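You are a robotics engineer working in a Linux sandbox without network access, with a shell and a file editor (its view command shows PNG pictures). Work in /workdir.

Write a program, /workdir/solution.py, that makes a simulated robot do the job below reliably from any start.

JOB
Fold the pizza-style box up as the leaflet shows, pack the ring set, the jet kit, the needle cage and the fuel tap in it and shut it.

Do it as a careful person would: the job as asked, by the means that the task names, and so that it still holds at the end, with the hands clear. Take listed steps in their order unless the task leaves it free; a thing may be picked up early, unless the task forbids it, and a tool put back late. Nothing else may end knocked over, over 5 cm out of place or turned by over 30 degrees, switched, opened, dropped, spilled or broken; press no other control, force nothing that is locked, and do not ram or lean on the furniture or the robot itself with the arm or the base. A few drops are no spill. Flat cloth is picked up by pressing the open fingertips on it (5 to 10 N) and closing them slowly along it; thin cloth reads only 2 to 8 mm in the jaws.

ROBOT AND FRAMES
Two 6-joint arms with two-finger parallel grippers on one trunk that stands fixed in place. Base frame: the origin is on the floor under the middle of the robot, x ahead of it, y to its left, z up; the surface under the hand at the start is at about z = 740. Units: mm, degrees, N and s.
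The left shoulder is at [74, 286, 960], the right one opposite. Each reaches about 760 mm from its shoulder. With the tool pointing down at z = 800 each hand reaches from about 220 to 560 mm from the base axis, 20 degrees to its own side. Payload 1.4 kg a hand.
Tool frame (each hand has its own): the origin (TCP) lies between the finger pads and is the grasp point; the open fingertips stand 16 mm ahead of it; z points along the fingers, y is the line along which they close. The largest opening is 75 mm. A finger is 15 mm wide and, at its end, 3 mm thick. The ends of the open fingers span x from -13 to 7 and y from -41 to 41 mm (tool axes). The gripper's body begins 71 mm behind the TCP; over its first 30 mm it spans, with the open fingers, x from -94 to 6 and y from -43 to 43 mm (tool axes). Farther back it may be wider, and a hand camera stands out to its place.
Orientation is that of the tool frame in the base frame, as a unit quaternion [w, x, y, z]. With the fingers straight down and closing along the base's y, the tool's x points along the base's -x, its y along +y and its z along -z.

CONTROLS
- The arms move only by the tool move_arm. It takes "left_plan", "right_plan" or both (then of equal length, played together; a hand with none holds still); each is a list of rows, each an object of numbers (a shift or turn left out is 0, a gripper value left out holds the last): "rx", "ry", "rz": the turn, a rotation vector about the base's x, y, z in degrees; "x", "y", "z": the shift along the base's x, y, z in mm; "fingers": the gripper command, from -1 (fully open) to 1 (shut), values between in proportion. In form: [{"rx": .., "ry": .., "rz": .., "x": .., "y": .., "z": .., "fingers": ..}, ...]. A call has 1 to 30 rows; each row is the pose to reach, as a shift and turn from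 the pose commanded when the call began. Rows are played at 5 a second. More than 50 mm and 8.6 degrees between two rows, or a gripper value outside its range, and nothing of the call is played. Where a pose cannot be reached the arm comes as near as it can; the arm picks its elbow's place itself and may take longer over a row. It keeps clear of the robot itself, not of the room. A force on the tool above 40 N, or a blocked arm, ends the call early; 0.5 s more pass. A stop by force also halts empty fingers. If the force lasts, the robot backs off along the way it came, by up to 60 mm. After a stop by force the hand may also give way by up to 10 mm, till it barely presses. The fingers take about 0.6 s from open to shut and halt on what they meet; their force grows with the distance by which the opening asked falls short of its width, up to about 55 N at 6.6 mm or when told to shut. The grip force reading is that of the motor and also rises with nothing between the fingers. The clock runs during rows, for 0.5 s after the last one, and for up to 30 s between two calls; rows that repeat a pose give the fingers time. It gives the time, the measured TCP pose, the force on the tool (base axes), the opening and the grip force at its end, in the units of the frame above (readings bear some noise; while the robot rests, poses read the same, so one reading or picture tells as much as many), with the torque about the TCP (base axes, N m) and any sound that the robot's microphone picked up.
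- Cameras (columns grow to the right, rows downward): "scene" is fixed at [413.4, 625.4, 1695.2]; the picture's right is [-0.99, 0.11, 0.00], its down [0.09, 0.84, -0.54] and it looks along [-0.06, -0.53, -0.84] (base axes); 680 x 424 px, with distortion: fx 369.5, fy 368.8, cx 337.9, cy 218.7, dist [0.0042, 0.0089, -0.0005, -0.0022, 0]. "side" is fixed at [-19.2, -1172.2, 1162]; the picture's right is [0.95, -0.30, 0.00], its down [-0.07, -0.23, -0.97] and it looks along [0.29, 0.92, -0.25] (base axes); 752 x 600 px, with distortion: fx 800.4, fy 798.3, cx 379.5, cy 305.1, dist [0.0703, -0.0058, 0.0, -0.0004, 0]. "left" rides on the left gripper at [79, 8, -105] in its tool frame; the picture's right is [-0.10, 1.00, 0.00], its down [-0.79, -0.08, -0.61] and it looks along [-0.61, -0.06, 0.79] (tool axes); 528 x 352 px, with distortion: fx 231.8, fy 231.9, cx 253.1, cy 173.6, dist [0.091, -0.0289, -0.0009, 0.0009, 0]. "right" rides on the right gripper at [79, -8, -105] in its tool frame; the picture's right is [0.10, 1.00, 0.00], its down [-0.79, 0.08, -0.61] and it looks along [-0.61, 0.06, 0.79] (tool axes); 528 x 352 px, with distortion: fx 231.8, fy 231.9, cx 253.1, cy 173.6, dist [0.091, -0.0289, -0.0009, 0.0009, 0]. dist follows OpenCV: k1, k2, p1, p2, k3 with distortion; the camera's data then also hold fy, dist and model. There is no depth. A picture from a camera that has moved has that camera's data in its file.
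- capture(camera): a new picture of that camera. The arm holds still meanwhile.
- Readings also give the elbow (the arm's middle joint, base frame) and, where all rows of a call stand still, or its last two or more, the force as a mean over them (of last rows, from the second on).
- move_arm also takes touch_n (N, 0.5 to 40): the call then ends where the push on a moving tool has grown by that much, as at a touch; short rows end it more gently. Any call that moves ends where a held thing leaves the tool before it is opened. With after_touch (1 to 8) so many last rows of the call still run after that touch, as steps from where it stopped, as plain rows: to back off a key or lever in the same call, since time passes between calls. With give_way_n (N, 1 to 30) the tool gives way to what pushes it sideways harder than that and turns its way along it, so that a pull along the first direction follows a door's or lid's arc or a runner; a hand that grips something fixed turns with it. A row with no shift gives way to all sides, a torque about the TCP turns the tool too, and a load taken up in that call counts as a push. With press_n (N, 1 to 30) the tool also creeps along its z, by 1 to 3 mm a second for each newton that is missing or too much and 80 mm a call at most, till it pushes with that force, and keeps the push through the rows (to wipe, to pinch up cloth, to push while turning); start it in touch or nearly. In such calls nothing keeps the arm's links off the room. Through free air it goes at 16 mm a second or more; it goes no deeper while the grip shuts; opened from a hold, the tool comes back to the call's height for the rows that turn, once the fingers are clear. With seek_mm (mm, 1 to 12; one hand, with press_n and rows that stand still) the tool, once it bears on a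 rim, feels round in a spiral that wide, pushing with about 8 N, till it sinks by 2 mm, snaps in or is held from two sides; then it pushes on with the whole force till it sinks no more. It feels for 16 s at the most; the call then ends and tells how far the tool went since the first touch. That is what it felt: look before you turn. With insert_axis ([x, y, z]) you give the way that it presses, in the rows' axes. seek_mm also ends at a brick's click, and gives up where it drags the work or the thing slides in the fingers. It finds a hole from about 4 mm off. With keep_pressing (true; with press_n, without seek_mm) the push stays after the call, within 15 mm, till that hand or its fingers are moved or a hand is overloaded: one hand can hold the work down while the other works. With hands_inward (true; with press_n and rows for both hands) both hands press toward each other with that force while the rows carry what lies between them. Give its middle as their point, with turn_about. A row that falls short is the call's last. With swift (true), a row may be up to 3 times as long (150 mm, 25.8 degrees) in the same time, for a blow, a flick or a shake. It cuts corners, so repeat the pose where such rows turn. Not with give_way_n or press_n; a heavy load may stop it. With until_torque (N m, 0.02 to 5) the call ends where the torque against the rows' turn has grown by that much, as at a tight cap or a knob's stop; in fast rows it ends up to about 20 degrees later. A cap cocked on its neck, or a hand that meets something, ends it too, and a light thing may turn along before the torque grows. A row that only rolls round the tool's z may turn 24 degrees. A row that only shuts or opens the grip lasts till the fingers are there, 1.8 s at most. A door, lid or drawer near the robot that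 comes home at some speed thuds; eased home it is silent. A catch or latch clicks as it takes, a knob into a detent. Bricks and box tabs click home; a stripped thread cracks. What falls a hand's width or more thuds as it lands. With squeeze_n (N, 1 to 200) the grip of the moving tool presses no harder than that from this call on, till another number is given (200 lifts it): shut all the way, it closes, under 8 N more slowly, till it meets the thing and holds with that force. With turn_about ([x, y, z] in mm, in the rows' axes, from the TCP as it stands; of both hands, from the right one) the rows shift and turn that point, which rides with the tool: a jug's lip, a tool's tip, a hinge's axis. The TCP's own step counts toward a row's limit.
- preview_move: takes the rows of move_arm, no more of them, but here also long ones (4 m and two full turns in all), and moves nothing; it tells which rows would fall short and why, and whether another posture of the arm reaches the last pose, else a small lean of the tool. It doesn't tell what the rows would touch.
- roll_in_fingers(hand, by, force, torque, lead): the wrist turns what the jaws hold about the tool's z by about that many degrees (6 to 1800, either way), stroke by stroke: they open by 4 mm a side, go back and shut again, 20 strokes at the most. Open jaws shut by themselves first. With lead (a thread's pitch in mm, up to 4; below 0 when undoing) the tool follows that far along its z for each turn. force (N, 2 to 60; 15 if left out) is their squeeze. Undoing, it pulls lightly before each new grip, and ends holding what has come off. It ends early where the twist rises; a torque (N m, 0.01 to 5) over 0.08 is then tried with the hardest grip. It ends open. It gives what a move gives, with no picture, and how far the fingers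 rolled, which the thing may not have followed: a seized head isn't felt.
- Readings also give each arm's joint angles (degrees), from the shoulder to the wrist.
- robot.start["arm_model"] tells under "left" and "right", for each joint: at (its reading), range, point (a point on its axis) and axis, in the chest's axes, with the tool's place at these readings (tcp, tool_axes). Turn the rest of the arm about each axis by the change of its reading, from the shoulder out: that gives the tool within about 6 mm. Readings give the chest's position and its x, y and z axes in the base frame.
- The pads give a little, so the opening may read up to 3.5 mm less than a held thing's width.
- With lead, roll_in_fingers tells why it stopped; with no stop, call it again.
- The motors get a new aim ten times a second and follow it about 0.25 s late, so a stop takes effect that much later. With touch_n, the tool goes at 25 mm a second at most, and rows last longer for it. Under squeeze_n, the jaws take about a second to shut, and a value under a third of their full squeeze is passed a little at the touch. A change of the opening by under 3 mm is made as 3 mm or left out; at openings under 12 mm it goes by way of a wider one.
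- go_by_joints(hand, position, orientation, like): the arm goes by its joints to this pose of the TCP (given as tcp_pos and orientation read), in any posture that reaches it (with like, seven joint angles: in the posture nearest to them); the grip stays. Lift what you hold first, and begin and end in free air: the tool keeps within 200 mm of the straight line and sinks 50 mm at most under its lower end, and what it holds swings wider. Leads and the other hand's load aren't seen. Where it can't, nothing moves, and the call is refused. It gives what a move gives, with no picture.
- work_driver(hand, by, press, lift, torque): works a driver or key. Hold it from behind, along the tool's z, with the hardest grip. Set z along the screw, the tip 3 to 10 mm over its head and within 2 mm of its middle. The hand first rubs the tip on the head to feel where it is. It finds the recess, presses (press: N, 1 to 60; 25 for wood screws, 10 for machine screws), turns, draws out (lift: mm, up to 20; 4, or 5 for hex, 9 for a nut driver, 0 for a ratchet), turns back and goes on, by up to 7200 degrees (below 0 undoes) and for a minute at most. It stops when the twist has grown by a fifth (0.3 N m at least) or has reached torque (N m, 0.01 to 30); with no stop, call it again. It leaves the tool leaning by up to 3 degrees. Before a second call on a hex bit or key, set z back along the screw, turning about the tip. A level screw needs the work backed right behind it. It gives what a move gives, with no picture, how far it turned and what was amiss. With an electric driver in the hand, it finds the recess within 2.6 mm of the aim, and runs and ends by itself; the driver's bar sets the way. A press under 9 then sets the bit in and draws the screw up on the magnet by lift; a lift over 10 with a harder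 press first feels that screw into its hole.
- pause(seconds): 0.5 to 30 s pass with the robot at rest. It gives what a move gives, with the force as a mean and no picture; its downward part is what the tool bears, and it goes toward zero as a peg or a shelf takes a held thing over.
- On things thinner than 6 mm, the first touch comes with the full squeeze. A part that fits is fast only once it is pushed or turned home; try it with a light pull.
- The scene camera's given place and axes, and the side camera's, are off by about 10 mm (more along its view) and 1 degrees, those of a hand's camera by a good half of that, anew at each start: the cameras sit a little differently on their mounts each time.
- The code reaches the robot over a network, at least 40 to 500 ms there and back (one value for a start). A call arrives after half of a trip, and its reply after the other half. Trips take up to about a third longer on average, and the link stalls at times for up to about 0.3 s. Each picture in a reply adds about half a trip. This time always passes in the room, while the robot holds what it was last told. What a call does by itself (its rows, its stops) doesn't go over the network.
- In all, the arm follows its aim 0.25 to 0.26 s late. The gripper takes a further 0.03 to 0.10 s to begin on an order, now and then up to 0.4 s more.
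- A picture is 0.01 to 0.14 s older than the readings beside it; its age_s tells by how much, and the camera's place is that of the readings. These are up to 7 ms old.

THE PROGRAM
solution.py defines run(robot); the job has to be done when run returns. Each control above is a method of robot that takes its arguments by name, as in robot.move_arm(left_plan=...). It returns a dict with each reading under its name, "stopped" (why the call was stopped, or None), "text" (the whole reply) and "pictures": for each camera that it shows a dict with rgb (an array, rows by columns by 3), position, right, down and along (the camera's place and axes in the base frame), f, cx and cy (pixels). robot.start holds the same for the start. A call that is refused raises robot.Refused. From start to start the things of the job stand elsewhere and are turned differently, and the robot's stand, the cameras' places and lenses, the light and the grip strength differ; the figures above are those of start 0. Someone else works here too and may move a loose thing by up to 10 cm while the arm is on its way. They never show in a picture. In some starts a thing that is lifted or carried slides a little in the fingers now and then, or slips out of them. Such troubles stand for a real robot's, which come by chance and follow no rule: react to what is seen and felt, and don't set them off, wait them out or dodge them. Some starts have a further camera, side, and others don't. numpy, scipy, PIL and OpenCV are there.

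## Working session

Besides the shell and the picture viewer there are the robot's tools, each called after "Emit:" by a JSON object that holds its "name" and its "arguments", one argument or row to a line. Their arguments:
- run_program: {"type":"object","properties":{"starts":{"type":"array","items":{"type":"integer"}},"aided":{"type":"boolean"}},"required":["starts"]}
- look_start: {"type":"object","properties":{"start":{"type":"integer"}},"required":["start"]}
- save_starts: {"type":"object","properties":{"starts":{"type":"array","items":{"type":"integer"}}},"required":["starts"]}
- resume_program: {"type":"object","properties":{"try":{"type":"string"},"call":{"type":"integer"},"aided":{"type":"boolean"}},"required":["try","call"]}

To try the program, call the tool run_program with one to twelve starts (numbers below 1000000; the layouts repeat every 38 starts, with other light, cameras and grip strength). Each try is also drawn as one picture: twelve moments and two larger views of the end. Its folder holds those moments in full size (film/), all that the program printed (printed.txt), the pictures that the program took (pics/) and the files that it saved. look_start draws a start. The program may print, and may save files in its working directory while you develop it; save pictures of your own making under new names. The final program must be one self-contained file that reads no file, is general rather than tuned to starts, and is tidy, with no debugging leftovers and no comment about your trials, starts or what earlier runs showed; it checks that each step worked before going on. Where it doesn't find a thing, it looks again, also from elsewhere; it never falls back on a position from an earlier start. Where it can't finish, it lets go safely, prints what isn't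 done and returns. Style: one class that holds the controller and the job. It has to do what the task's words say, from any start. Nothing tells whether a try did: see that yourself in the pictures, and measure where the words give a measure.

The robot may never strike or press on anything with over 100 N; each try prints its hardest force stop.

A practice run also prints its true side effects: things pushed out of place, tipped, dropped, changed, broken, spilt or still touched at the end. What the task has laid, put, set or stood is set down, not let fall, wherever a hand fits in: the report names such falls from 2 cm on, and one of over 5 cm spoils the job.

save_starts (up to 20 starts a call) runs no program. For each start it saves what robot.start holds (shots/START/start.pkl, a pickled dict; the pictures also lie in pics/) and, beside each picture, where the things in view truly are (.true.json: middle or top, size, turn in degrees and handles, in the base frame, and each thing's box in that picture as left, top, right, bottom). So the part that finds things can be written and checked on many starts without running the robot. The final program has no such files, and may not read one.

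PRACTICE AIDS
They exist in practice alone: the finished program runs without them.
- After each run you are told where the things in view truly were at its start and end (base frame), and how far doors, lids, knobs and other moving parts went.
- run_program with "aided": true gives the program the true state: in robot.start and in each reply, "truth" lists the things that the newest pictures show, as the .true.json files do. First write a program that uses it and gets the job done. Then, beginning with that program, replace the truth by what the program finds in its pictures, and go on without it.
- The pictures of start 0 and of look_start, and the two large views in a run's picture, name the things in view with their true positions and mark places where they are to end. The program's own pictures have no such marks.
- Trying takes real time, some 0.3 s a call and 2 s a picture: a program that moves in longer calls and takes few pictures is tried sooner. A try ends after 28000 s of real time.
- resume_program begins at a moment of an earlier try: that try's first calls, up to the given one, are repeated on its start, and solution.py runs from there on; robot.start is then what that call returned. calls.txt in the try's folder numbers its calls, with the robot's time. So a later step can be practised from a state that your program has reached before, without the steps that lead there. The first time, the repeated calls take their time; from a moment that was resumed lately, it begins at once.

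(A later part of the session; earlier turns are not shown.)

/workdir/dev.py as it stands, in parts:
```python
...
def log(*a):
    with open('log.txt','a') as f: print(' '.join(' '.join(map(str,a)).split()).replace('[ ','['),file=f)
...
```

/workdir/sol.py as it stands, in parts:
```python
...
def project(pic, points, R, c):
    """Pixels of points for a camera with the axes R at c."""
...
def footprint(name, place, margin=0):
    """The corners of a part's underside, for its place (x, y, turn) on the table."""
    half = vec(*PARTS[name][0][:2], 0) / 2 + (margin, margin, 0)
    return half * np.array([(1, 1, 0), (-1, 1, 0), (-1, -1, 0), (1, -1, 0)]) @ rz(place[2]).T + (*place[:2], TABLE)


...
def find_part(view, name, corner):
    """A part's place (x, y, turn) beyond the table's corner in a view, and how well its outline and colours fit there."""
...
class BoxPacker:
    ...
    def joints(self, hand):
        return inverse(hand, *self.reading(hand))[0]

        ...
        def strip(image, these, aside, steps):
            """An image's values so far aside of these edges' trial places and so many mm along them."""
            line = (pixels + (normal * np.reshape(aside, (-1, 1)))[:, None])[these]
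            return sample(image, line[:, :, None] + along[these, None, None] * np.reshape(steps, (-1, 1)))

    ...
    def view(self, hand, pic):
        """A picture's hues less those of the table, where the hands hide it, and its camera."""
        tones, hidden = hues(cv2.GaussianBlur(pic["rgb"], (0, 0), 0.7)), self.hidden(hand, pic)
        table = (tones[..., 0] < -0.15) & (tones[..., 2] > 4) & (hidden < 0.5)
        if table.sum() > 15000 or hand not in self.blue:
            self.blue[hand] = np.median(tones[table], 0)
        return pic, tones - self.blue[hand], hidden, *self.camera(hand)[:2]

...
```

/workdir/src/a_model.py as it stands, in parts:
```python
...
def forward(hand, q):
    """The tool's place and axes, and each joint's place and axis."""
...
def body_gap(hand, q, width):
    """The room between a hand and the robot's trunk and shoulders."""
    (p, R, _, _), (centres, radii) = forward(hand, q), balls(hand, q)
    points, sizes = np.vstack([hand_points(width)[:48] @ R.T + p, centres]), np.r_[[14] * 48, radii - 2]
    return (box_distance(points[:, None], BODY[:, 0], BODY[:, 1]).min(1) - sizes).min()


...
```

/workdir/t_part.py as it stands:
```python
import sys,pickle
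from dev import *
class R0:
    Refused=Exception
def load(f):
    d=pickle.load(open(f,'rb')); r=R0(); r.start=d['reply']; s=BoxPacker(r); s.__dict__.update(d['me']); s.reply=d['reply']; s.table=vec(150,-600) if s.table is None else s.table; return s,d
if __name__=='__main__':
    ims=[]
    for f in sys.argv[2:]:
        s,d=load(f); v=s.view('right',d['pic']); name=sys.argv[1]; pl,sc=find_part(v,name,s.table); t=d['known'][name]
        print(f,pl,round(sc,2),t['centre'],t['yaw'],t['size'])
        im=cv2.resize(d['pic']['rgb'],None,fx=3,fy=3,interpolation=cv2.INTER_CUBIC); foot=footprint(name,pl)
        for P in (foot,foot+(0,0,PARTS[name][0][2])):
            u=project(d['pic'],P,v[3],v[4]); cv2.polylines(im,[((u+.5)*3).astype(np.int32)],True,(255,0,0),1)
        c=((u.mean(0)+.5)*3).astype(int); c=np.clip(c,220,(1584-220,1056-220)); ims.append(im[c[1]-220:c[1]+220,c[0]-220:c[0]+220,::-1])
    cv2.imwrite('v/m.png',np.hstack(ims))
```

```bash
cd /workdir; tail -8 runs/077_start47/log.txt | cut -c1-200; tail -5 runs/077_start51/log.txt | cut -c1-200; for s in 77 78; do echo == $s; grep -E " (bear|seat_front|insist) " runs/077_start$s/log.txt | cut -c1-170 | tail -14; done; for s in 106 78; do echo == $s; awk '/MARK pack_parts/{f=1} f' runs/077_start$s/log.txt | tail -14 | cut -c1-170; done
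```

```text
sight jet kit []
360 804s travel r:[98 -119 148] e[-4 2 -2] a[0 1 1] F[-11 -6 -3] w75/0 D4 |
sight jet kit []
362 807s travel r:[-38 -139 146] e[0 0 -4] a[0 0 0] F[6 4 0] w75/0 D7 |
sight jet kit []
364 810s travel r:[-11 16 148] e[-4 0 -2] a[0 1 0] F[-7 -10 -3] w75/0 D4 |
sight jet kit []
END FAIL find the jet kit
358 814s travel r:[-33 -135 152] e[1 -2 2] a[0 -1 0] F[5 4 1] w74/0 D3 |
sight jet kit []
360 817s travel r:[-4 23 149] e[-4 1 -1] a[0 0 0] F[-5 -7 -1] w74/0 D5 |
sight jet kit []
END FAIL find the jet kit
== 77
234 517s seat_front r:[-41 -83 61] e[4 4 16] a[2 -1 0] F[-7 -2 8] w19/26 D4 | RS=84 IW=117
235 519s seat_front r:[-40 -84 57] e[5 3 22] a[0 -1 -1] F[0 -2 19] w18/18 D36 | WT=21 IW=121
239 528s seat_front r:[-42 -86 42] e[0 1 0] a[0 0 0] F[-1 0 0] w15/6 D0 | 408 -37 12 WT=43 IW=126 ['stopped in row 6 (right hand): the held thing left the tool; the comma
240 529s seat_front r:[-43 -87 39] e[3 0 4] a[1 -1 0] F[1 -2 4] w14/6 D18 |
241 531s bear r:[-44 -86 36] e[2 1 1] a[1 0 0] F[6 0 12] w14/4 D37 | WT=46
242 532s bear r:[-44 -86 35] e[1 1 0] a[0 0 -1] F[2 0 16] w17/0 D46 | IW=123
243 534s bear r:[-44 -87 38] e[1 -1 0] a[0 0 0] F[-2 -1 2] w13/7 D0 | WT=48 ['stopped in row 4 (right hand): the held thing left the tool; the commanded pose is now the m
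244 535s bear r:[-44 -88 35] e[2 -1 1] a[0 0 0] F[-4 -1 14] w13/7 D32 |
245 537s bear r:[-45 -86 35] e[1 1 0] a[0 0 0] F[-1 -1 17] w13/7 D46 |
246 538s bear r:[-45 -87 33] e[0 0 -2] a[0 0 1] F[-5 0 23] w13/6 D62 | WT=52 IW=121
250 543s bear r:[-48 -88 27] e[-2 -1 -7] a[0 1 1] F[6 2 28] w13/4 D76 | t1 WT=69 IW=107
251 544s bear r:[-45 -87 34] e[-1 1 0] a[0 0 0] F[-3 -1 6] w11/2 D0 | WT=82 IW=98 ['heard: click, click', 'stopped in row 3 (right hand): the held thing left the tool; th
252 546s seat_front r:[-45 -87 35] e[1 0 0] a[0 0 0] F[3 0 2] w30/0 D8 | 407 -29 11
== 78
215 472s seat_front r:[-43 -82 57] e[2 5 13] a[3 -1 0] F[-8 -3 7] w18/19 D4 | RS=84 IW=119
216 474s seat_front r:[-42 -83 54] e[4 4 20] a[0 0 -1] F[-1 -2 17] w17/10 D30 | WT=19 IW=122
217 475s bear r:[-51 -84 41] e[-5 3 7] a[0 3 -1] F[5 3 18] w18/11 D38 | 400 -48 7 RS=86 WT=32 IW=126
218 477s bear r:[-54 -85 35] e[-9 2 1] a[0 3 0] F[2 2 15] w16/5 D28 | WT=41 IW=124
219 478s bear r:[-54 -86 35] e[-9 1 1] a[0 3 0] F[0 2 15] w15/8 D27 | WT=43
220 480s bear r:[-56 -86 32] e[-10 1 -2] a[-1 3 0] F[0 1 22] w15/7 D49 | WT=46
224 485s bear r:[-54 -88 35] e[-9 -1 1] a[0 2 0] F[6 3 10] w14/1 D17 |
225 486s bear r:[-54 -88 33] e[-9 -1 -1] a[0 2 0] F[-7 0 15] w14/0 D33 |
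226 488s bear r:[-55 -87 31] e[-10 0 -4] a[0 3 0] F[-1 1 23] w14/2 D55 | RS=88 WT=61 IW=111
227 490s bear r:[-58 -88 26] e[-12 -1 -8] a[0 3 1] F[1 2 28] w11/1 D70 | t1 WT=84 IW=96 ['heard: click, click']
228 492s seat_front r:[-44 -90 31] e[2 -3 -3] a[-1 0 0] F[1 1 -1] w30/0 D19 | 407 -46 7 IW=94
== 106
402 860s tuck_flap l:[0 72 61] e[0 3 -2] a[0 0 0] F[-3 2 11] w75/2 D45 | BW=86 LID=81 FL=118
403 862s tuck_flap r:[0 -128 101] e[0 -1 1] a[0 0 0] F[4 3 -3] w0/44 D6 | 389 -3 -10 fuel[427 23 753 -100 0] jet [360 35 753 -100 0] need[415 -51 753 81 0] ring[352 -33 7
404 863s tuck_flap l:[-3 75 47] e[-3 8 -7] a[1 1 0] F[-5 4 9] w75/1 D35 | LBE=93 RBE=93 BW=90 LID=92 FL=90
405 864s tuck_flap r:[-2 -75 96] e[-2 1 1] a[0 0 0] F[-8 -5 0] w0/44 D5 |
406 868s tuck_flap r:[-1 -81 60] e[-1 -5 -8] a[-1 0 0] F[-2 0 18] w0/44 D56 |
407 870s tuck_flap r:[2 -136 132] e[2 0 4] a[1 -1 0] F[5 2 0] w0/44 D7 |
408 873s shut l:[-1 206 187] e[-1 2 2] a[0 0 0] F[2 0 -3] w75/0 D12 | LID=88
409 874s travel r:[-1 -115 168] e[-1 0 3] a[0 0 0] F[0 0 -3] w40/0 D9 | BW=87
410 look r 0.79 d [4. -4. -2.] boxerr [-3. 16. 2.] FL~84(90) |
MARK shut call 410 874s 16:49:07 [389. -3. -10.] LS=90 RS=90 LFE=90 RFE=90 LBE=94 RBE=94 FW=89 WT=89 IW=91 BW=87 LID=88 LW=88 RW=90 FL=90
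411 878s travel l:[-138 369 194] e[-2 -3 4] a[-1 1 0] F[2 2 3] w75/0 D8 |
412 880s travel r:[-33 -419 191] e[-1 2 1] a[1 0 -2] F[5 -1 2] w40/0 D7 | LBE=89 RBE=89
MARK retire call 412 880s 16:49:11 [389. -3. -10.] LS=90 RS=90 LFE=90 RFE=90 LBE=89 RBE=89 FW=89 WT=89 IW=91 BW=87 LID=88 LW=88 RW=90 FL=90
END ok
== 78
451 961s tuck_flap l:[0 72 61] e[0 4 -2] a[0 0 0] F[-1 3 11] w75/0 D42 | BW=86 LID=82 FL=117
452 962s tuck_flap r:[1 -126 101] e[1 1 1] a[0 0 0] F[6 2 -2] w0/43 D7 | 388 21 -7 fuel[423 45 753 82 0] jet [357 56 753 -97 0] need[422 -20 753 -98 0] ring[353 -14 752 -
453 964s tuck_flap l:[-3 73 48] e[-3 6 -7] a[1 1 -1] F[-6 4 12] w75/0 D33 | BW=90 LID=92 FL=90
454 965s tuck_flap r:[-3 -75 95] e[-3 1 -1] a[0 0 0] F[-6 -5 0] w0/43 D5 |
455 968s tuck_flap r:[-3 -81 58] e[-3 -6 -10] a[-1 1 0] F[2 2 17] w0/42 D65 |
456 970s tuck_flap r:[4 -135 132] e[4 1 4] a[0 -1 0] F[4 3 0] w0/44 D9 | RW=88
457 974s shut l:[-1 208 185] e[-1 4 0] a[0 0 0] F[-1 0 -4] w75/0 D14 | FL=89
458 975s travel r:[1 -114 169] e[1 2 3] a[0 0 0] F[0 -1 -4] w40/0 D9 |
459 look r 0.79 d [0. -4. 0.] boxerr [-9. -3. -0.] LID~86(92) |
MARK shut call 459 975s 16:52:10 [388. 21. -7.] LS=90 RS=90 LFE=90 RFE=90 LBE=90 RBE=90 FW=89 WT=84 IW=95 BW=90 LID=92 LW=88 RW=88 FL=89
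460 978s travel l:[-128 366 192] e[-1 -3 2] a[-1 1 0] F[4 2 2] w75/0 D8 |
461 980s travel r:[-27 -422 191] e[-2 3 1] a[0 1 -2] F[5 0 2] w40/0 D8 |
MARK retire call 461 980s 16:52:16 [388. 21. -7.] LS=90 RS=90 LFE=90 RFE=90 LBE=90 RBE=90 FW=89 WT=84 IW=95 BW=90 LID=92 LW=88 RW=88 FL=89
END ok
```

```bash
cd /workdir; ls runs/077_start106/film | tail -4; python3 - <<'EOF'
from PIL import Image
import glob
ims=[]
for s in (106,41,78):
    im=Image.open(f'runs/077_start{s}/film.png'); print(im.size)
    w,h=im.size; ims.append(im.crop((0,int(h*0.55),w,h)))
W=ims[0].size[0]; out=Image.new('RGB',(W,sum(i.size[1] for i in ims))); y=0
for i in ims: out.paste(i,(0,y)); y+=i.size[1]
out.thumbnail((1400,1400)); out.save('v/m.png')
EOF
```

```text
08_531s.png
09_698s.png
10_774s.png
11_880s.png
(1280, 1000)
(1280, 1000)
(1280, 1000)
```

View /workdir/v/m.png

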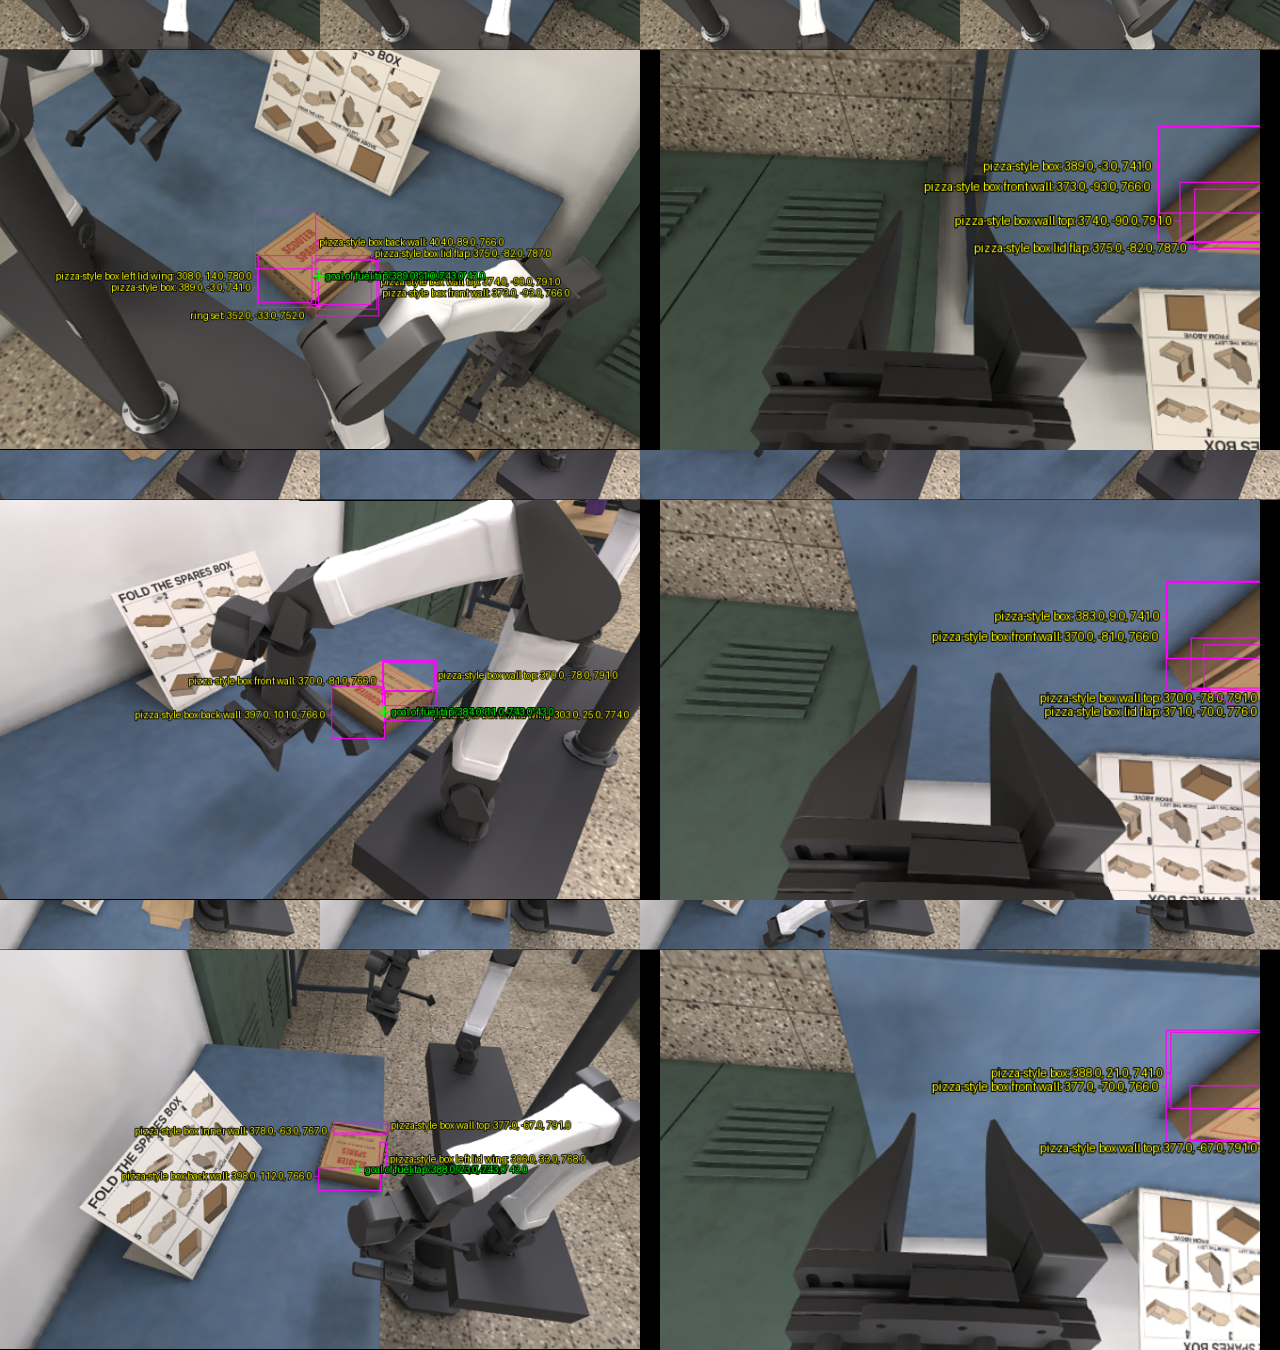

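```bash
cd /workdir; for s in 47 51; do awk '/INBOX fuel/{f=1} f' runs/077_start$s/log.txt | head -6 | cut -c1-150; done; grep -E "choose jet|sight jet" runs/077_start47/log.txt | head -4; cat > t_p2.py <<'EOF'
from t_part import *
import glob
def show(fs,name):
    ims=[]
    for f in fs:
        s,d=load(f); v=s.view('right',d['pic']); r=[find_part((*v[:-1],v[-1]+UP*(h+2)),name,s.table) for h in (-12,0)]; t=d['known'][name]; print(f,s.table,[(None if p is None else p.round(),round(float(sc),2)) for p,sc in r],t['centre'],t['yaw'])
        im=cv2.resize(d['pic']['rgb'],None,fx=1.3,fy=1.3,interpolation=cv2.INTER_CUBIC); pl=max(r,key=lambda x:x[1])[0]
        if pl is not None:
            foot=footprint(name,pl); u=project(d['pic'],foot+(0,0,PARTS[name][0][2]),v[3],v[4]); cv2.polylines(im,[((u+.5)*1.3).astype(np.int32)],True,(255,0,0),1)
        ims.append(im[:400,:,::-1])
    while len(ims)%2: ims.append(ims[0]*0)
    cv2.imwrite('v/m.png',np.vstack([np.hstack(ims[i:i+2]) for i in range(0,len(ims),2)]))
if __name__=='__main__': show(['runs/'+f+'.pkl' for f in sys.argv[2:]],sys.argv[1])
EOF
ls runs/077_start47/look35*.pkl runs/077_start51/look3[45]*.pkl | tr '\n' ' '
```

```text
INBOX fuel tap 0.68 [35. 33.] true [36. 30.] 753.0 0
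choose jet kit 1 1.0 (0, 40, 13) 42 75 [-35. 12. 21.]
346 781s travel r:[306 -288 97] e[1 -3 2] a[0 0 0] F[-11 -2 1] w74/0 D9 |
sight jet kit (np.float64(0.778451990457006), (array([666.5, -315. , 0. ]), 0))
choose jet kit 3 0.8 0
348 783s move_part r:[297 -292 44] e[-4 1 -4] a[0 1 0] F[1 1 2] w74/0 D12 |
INBOX fuel tap 0.71 [36. 29.] true [32. 30.] 753.0 0
choose jet kit 7 5.2 (180, 10, 0) 42 75 [-35. 28. 22.]
343 791s travel r:[-90 -435 83] e[0 0 0] a[0 0 0] F[0 1 2] w75/0 D7 | ["right hand out of reach, approached as far as the arm can: row 15 (row 15: the
sight jet kit (np.float64(0.8351715885144406), (array([232. , -416.5, 65.5]), 6))
choose jet kit 4 0.8 6
345 793s move_part r:[-88 -436 82] e[0 0 0] a[0 0 0] F[1 2 3] w75/0 D9 | ["right hand out of reach, approached as far as the arm can: row 1 (row 1: th
choose jet kit 27 7.6 (0, 40, 0) 42 75 [296. -513. 18.]
sight jet kit (np.float64(0.798321665431776), (array([327.3, 5.3, 118.5]), 0))
choose jet kit 2 0.8 0
choose jet kit 1 1.0 (0, 40, 13) 42 75 [-35. 12. 21.]
runs/077_start47/look355.pkl runs/077_start47/look357.pkl runs/077_start47/look359.pkl runs/077_start51/look341.pkl runs/077_start51/look344.pkl runs/077_start51/look351.pkl runs/077_start51/look353.pkl runs/077_start51/look355.pkl runs/077_start51/look357.pkl runs/077_start51/look359.pkl 
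```

```bash
cd /workdir; awk '/INBOX fuel/{f=1} f' runs/077_start47/log.txt | sed -n 7,14p | cut -c1-250; awk '/INBOX fuel/{f=1} f' runs/077_start51/log.txt | sed -n 3,13p | cut -c1-400;  sed -n 2,5p runs/077_start47/log.txt | cut -c1-150; python3 t_p2.py "jet kit" 077_start47/look347 077_start47/look355 077_start51/look344 077_start51/look351
```

```text
349 785s move_part r:[303 -293 22] e[-1 1 1] a[0 0 0] F[0 0 3] w74/0 D18 |
351 790s carry r:[252 -242 55] e[1 -1 1] a[0 0 0] F[0 1 0] w8/0 D0 | jet [652 -299 750 4 0] ['stopped in row 6 (right hand): the held thing left the tool; the commanded pose is now the measured one']
353 793s move_part r:[256 -242 116] e[4 0 6] a[0 -1 0] F[-2 0 -3] w75/0 D20 |
354 796s travel r:[166 -252 144] e[-2 1 -6] a[0 1 0] F[-10 -3 -2] w75/0 D2 |
sight jet kit []
356 799s travel r:[-16 -317 147] e[-1 1 -3] a[0 1 0] F[6 2 1] w75/0 D5 |
sight jet kit []
358 802s travel r:[120 -299 147] e[-3 1 -3] a[0 1 0] F[-9 -2 -2] w75/0 D4 |
343 791s travel r:[-90 -435 83] e[0 0 0] a[0 0 0] F[0 1 2] w75/0 D7 | ["right hand out of reach, approached as far as the arm can: row 15 (row 15: the arm would meet the robot's body; short by 4.0 mm an"]
sight jet kit (np.float64(0.8351715885144406), (array([232. , -416.5, 65.5]), 6))
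choose jet kit 4 0.8 6
345 793s move_part r:[-88 -436 82] e[0 0 0] a[0 0 0] F[1 2 3] w75/0 D9 | ["right hand out of reach, approached as far as the arm can: row 1 (row 1: the arm would meet the robot's body; short by 24.0 mm and"]
346 794s move_part r:[-88 -436 82] e[0 0 0] a[0 0 0] F[0 0 3] w75/0 D8 | ["right hand out of reach, approached as far as the arm can: row 1 (row 1: the arm would meet the robot's body; short by 28.0 mm and"]
349 801s move_part r:[-87 -438 137] e[3 -2 2] a[0 1 0] F[-1 0 -4] w74/0 D9 |
350 804s travel r:[-62 -437 149] e[-2 -1 -1] a[0 0 1] F[-5 2 -1] w74/0 D11 |
sight jet kit []
352 807s travel r:[-13 -311 151] e[1 1 1] a[0 0 0] F[-6 -1 -1] w74/0 D9 |
sight jet kit []
354 810s travel r:[124 -294 149] e[-2 3 -1] a[0 0 0] F[-9 -2 -3] w74/0 D5 |
1 2s spread l:[-149 111 262] e[1 1 2] a[0 0 0] F[5 0 2] w75/0 D7 r:[-151 -359 263] e[-1 1 3] a[1 0 0] F[4 -1 2] w75/0 D6 | 423 249 -7
4 6s spread l:[-10 -131 210] e[-2 5 1] a[1 1 0] F[-8 4 -3] w75/0 D7 r:[55 -468 191] e[0 -1 -3] a[0 0 0] F[-8 -4 -2] w75/0 D9 |
MARK survey call 6 6s 16:23:37 [423. 249. -7.]
choose needle cage 6 10.5 (0, 30, 0) 40 75 [219. -494. 19.]
runs/077_start47/look347.pkl [ 255. -365.] [(array([ 647., -316.,    0.]), 0.59), (array([ 666., -315.,    0.]), 0.74)] [658.0, -301.0, 750.0] 0.0
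runs/077_start47/look355.pkl [ 255. -365.] [(array([ 641., -306.,  167.]), 0.46), (array([ 656., -307.,  168.]), 0.49)] [652.0, -299.0, 750.0] 4.0
runs/077_start51/look344.pkl [ 200. -540.] [(array([ 237., -407.,   62.]), 0.69), (array([ 235., -413.,   66.]), 0.79)] [225.0, -418.0, 750.0] -115.0
runs/077_start51/look351.pkl [ 200. -540.] [(array([ 232., -410.,   66.]), 0.59), (array([ 236., -414.,   67.]), 0.67)] [225.0, -418.0, 750.0] -115.0
```

View /workdir/v/m.png

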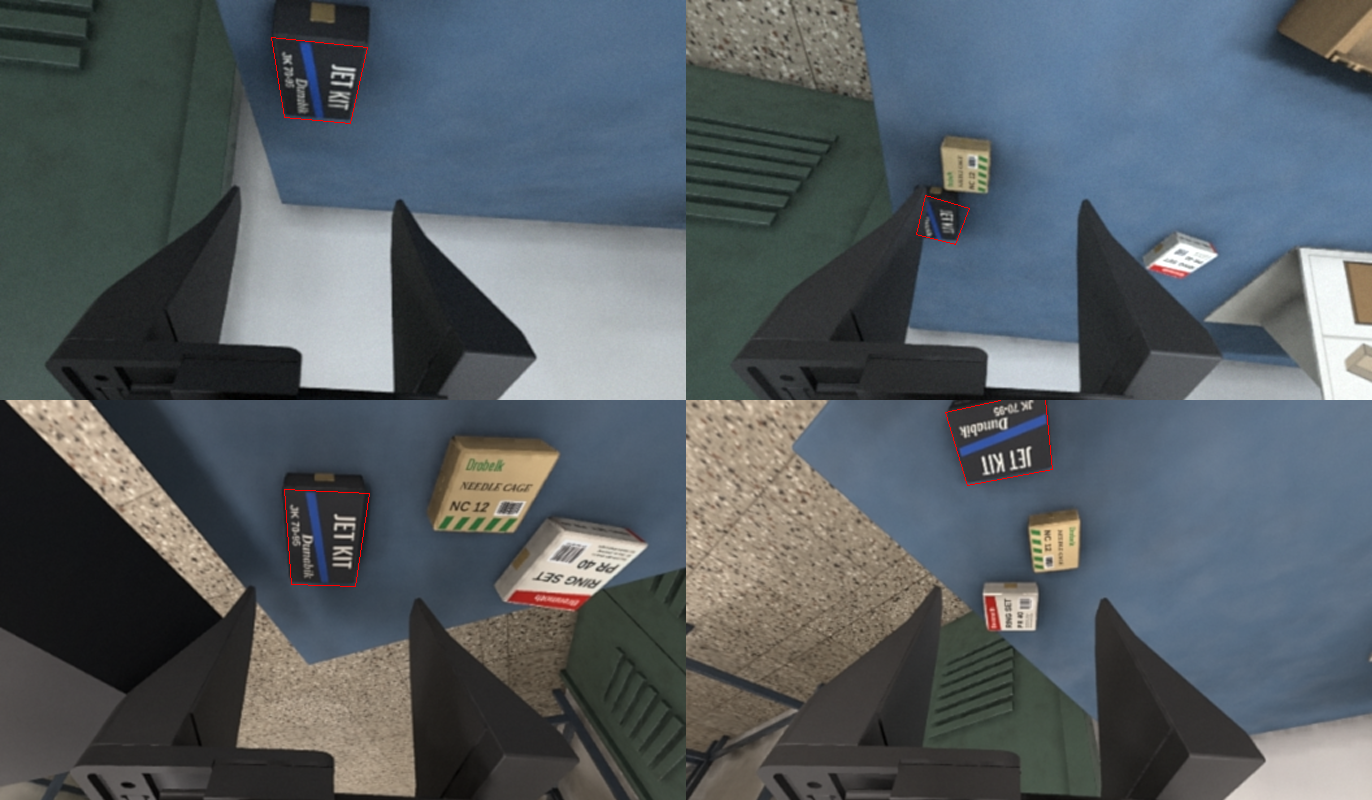

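```bash
cd /workdir; grep -n -A22 "^def balls" src/a_model.py | cut -c1-190; grep -n -A14 "^def body_gap" src/a_model.py | cut -c1-190; python3 - <<'EOF'
from t_part import *
s,d=load('runs/077_start51/look344.pkl'); print(s.joints('right'), s.reply['right_joint angles'], s.reply['right_elbow'], body_gap('right',s.joints('right'),75)); print(forward('right',s.joints('right'))[2]); print(s.reply['text'][-900:])
import re,glob
E=[]
for l in os.popen('grep -h INBOX runs/077_*/log.txt') if (os:=__import__('os')) else []:
    v=[float(x) for x in re.findall(r'-?\d+\.?\d*',l)]; E.append((v[1]-v[3],v[2]-v[4],v[3],v[4],len(l.split()[1])))
E=np.array(E); print(abs(E[:,:2]).max(0), np.percentile(abs(E[:,:2]),95,axis=0))
for n in PARTS:
    m=E[:,4]==len(n.split()[0]); m&=np.linalg.norm(E[:,2:4]-PARTS[n][3],axis=1)<30; print(n,E[m,2:4].mean(0)-PARTS[n][3],E[m,2:4].std(0),abs(E[m,2:4]-PARTS[n][3]).max(0))
EOF
grep -h "would meet" runs/077_*/log.txt | awk '{print $3,$4,$5,$6}' | sort | uniq -c | sort -rn | head
```

```text
132:def balls(hand, q):
133-    """Centres and radii of balls that cover the hand and the forearm."""
134-    p, R, joints, _ = forward(hand, q)
135-    return np.vstack([BALLS[:, :3] @ R.T + p, np.linspace(joints[3], joints[2], 6)]), np.r_[BALLS[:, 3], [40] * 6]
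136-
137-
138-def gap_between(a, b):
139-    return (np.linalg.norm(a[0][:, None] - b[0], axis=2) - a[1][:, None] - b[1]).min()
140-
141-
142-def box_distance(points, low, high):
143-    """Signed distance of points from an upright block."""
144-    d = np.maximum(low - points, points - high)
145-    return np.linalg.norm(np.maximum(d, 0), axis=-1) + np.minimum(d.max(-1), 0)
146-
147-
148-def body_gap(hand, q, width):
149-    """The room between a hand and the robot's trunk and shoulders."""
150-    (p, R, _, _), (centres, radii) = forward(hand, q), balls(hand, q)
151-    points, sizes = np.vstack([hand_points(width)[:48] @ R.T + p, centres]), np.r_[[14] * 48, radii - 2]
152-    return (box_distance(points[:, None], BODY[:, 0], BODY[:, 1]).min(1) - sizes).min()
153-
154-
148:def body_gap(hand, q, width):
149-    """The room between a hand and the robot's trunk and shoulders."""
150-    (p, R, _, _), (centres, radii) = forward(hand, q), balls(hand, q)
151-    points, sizes = np.vstack([hand_points(width)[:48] @ R.T + p, centres]), np.r_[[14] * 48, radii - 2]
152-    return (box_distance(points[:, None], BODY[:, 0], BODY[:, 1]).min(1) - sizes).min()
153-
154-
155-def hand_distance(points, width):
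156-    """About how far points in the tool frame lie from the hand's surface."""
157-    x, y, z = points[:, 0], abs(points[:, 1]) - width / 2, points[:, 2]
158-    least, thick = (np.interp(-z, -FINGER[:, 0], FINGER[:, i]) for i in (1, 2))
159-    thick = thick - np.maximum(thick - 8, 0) * np.clip((6 - x) / (6 - least), 0, 1)
160-    fingers = np.max([x - 6, (least - x) * 0.7, -y, y - thick, z - TIP, -71 - z], 0)
161-    return np.minimum(fingers, box_distance(points[:, None], HOUSING[:, 0], HOUSING[:, 1]).min(1))
162-
[-38.1  -0.7 142.8  38.4  99.4  80.6] [-37.9, -0.7, 0.0, 142.8, 38.4, 99.4, 80.7] [73.1, -310.0, 1224.0] 3.8014815703446345
[[  60.  -300.   960. ]
 [  75.7 -312.3  960. ]
 [  73.1 -310.2 1224. ]
 [ 229.  -432.3 1067.6]
 [ 228.5 -431.9  993.9]
 [ 228.5 -431.9  993.9]]
7, 354.2, 771.0]
left_orientation: [0.015, 0.087, 0.875, -0.476]
left_force: [-5.8, -2.7, 2.4]
left_torque: [0.0, -0.04, 0.09]
left_width: 0.0
left_finger_force: 41.9
left_joint angles: [-24.3, 72.6, 0.0, 57.6, 85.7, 42.5, -51.9]
left_elbow: [307.8, 412.0, 1038.8]
right_tcp_pos: [231.5, -414.0, 822.4]
right_orientation: [0.026, 0.857, 0.509, -0.078]
right_force: [0.0, 0.9, 2.5]
right_torque: [0.09, 0.02, 0.07]
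right_width: 74.8
right_finger_force: 0.0
right_joint angles: [-37.9, -0.7, 0.0, 142.8, 38.4, 99.4, 80.7]
right_elbow: [73.1, -310.0, 1224.0]
right hand out of reach, approached as far as the arm can: row 15 (row 15: the arm would meet the robot's body; short by 4.0 mm and 0.0 degrees)
right joints allow a turn about the tool's z of: [0.0, -220.0]
chest position: [-0.0, -0.2, 960.1]
chest axes: [[1.0, 0.0, 0.0], [0.0, 1.0, 0.0], [0.0, 0.0, 1.0]]
stops so far: 6, the hardest at 40 N
[43. 23.] [32.8 17. ]
fuel tap [ 0.7 -0.9] [1.5 2.1] [3. 5.]
jet kit [ 1.  -0.8] [1.  3.8] [3. 9.]
needle cage [ 0.8 -0.3] [1.5 2.5] [3. 5.]
ring set [ 0.5 -1.4] [1.5 3.1] [3. 9.]
      2 move_part r:[-88 -436 82]
      1 travel r:[-90 -435 83]
      1 move_part r:[-95 -427 17]
      1 fold_flat r:[-112 -29 17]
      1 fold_flat r:[-112 -29 13]
      1 fold_flat r:[-106 -30 16]
```

```bash
cd /workdir; grep INBOX runs/077_*/log.txt | python3 -c "
import sys,re
for l in sys.stdin:
    v=[float(x) for x in re.findall(r'-?\d+\.?\d*',l.split(':',1)[1])]
    if max(abs(v[1]-v[3]),abs(v[2]-v[4]))>8: print(l.strip()[9:])
"; ls runs/077_start41/look*.pkl | tail -14 | tr '\n' ' '; grep -n INBOX -B1 runs/077_start41/log.txt | grep -v INBOX | cut -c1-60
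```

```text
start41/log.txt:INBOX needle cage 0.52 [73. -17.] true [39. -38.] 753.0 0
start41/log.txt:INBOX needle cage 0.51 [32. -23.] true [39. -38.] 753.0 0
start43/log.txt:INBOX fuel tap 0.66 [35. 46.] true [34. 32.] 753.0 0
start43/log.txt:INBOX needle cage 0.54 [7. -63.] true [36. -43.] 753.0 0
start43/log.txt:INBOX needle cage 0.51 [44. -27.] true [36. -43.] 753.0 0
start44/log.txt:INBOX needle cage 0.52 [34. -24.] true [38. -36.] 753.0 0
start44/log.txt:INBOX needle cage 0.55 [27. -27.] true [38. -36.] 753.0 0
start76/log.txt:INBOX needle cage 0.5 [36. -24.] true [38. -39.] 753.0 0
start76/log.txt:INBOX needle cage 0.54 [20. -28.] true [38. -39.] 753.0 0
start77/log.txt:INBOX needle cage 0.57 [73. -15.] true [40. -37.] 753.0 0
start77/log.txt:INBOX ring set 0.77 [-30. -21.] true [-27. -35.] 752.0 0
start77/log.txt:INBOX needle cage 0.51 [39. -27.] true [40. -37.] 753.0 0
start78/log.txt:INBOX needle cage 0.5 [4. -20.] true [39. -37.] 753.0 0
start78/log.txt:INBOX needle cage 0.53 [28. -26.] true [39. -37.] 753.0 0
start80/log.txt:INBOX needle cage 0.55 [79. -29.] true [36. -39.] 753.0 0
start80/log.txt:INBOX needle cage 0.5 [31. -26.] true [36. -39.] 753.0 0
start86/log.txt:INBOX ring set 0.6 [-31. -22.] true [-30. -45.] 752.0 0
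start86/log.txt:INBOX needle cage 0.5 [24. -36.] true [39. -38.] 753.0 0
start91/log.txt:INBOX needle cage 0.54 [73. -25.] true [38. -34.] 753.0 0
runs/077_start41/look336.pkl runs/077_start41/look341.pkl runs/077_start41/look343.pkl runs/077_start41/look348.pkl runs/077_start41/look353.pkl runs/077_start41/look355.pkl runs/077_start41/look360.pkl runs/077_start41/look365.pkl runs/077_start41/look367.pkl runs/077_start41/look372.pkl runs/077_start41/look377.pkl runs/077_start41/look379.pkl runs/077_start41/look383.pkl runs/077_start41/look398.pkl 379-340 734s set_down r:[34 29 104] e[2 2 4] a[0 0 0] F[-2 -
--
391-352 756s set_down r:[-34 28 100] e[0 1 4] a[0 0 0] F[-1 
--
403-364 779s set_down r:[40 -40 100] e[3 0 3] a[0 0 0] F[-1 
--
415-376 800s set_down r:[-28 -38 101] e[1 2 2] a[0 0 0] F[1 
417-378 804s travel r:[-26 -14 130] e[-1 1 0] a[0 1 0] F[-6 
```

```bash
cd /workdir; python3 t_p2.py "needle cage" 077_start41/look365 077_start41/look379 077_start41/look377 077_start41/look341 | cut -c1-150
```

```text
runs/077_start41/look365.pkl [ 245. -495.] [(array([444., -22.,  -4.]), 0.55), (array([447., -27.,   0.]), 0.51)] [416.0, -28.0, 753.0] 83.0
runs/077_start41/look379.pkl [ 245. -495.] [(array([400., -17.,  88.]), 0.51), (array([406., -19.,  90.]), 0.5)] [416.0, -28.0, 753.0] 83.0
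runs/077_start41/look377.pkl [ 245. -495.] [(array([399., -54.,  90.]), 0.51), (array([413., -23.,   0.]), 0.5)] [416.0, -28.0, 753.0] 83.0
runs/077_start41/look341.pkl [ 245. -495.] [(None, 0.0), (None, 0.0)] [385.0, -390.0, 750.0] -15.0
```

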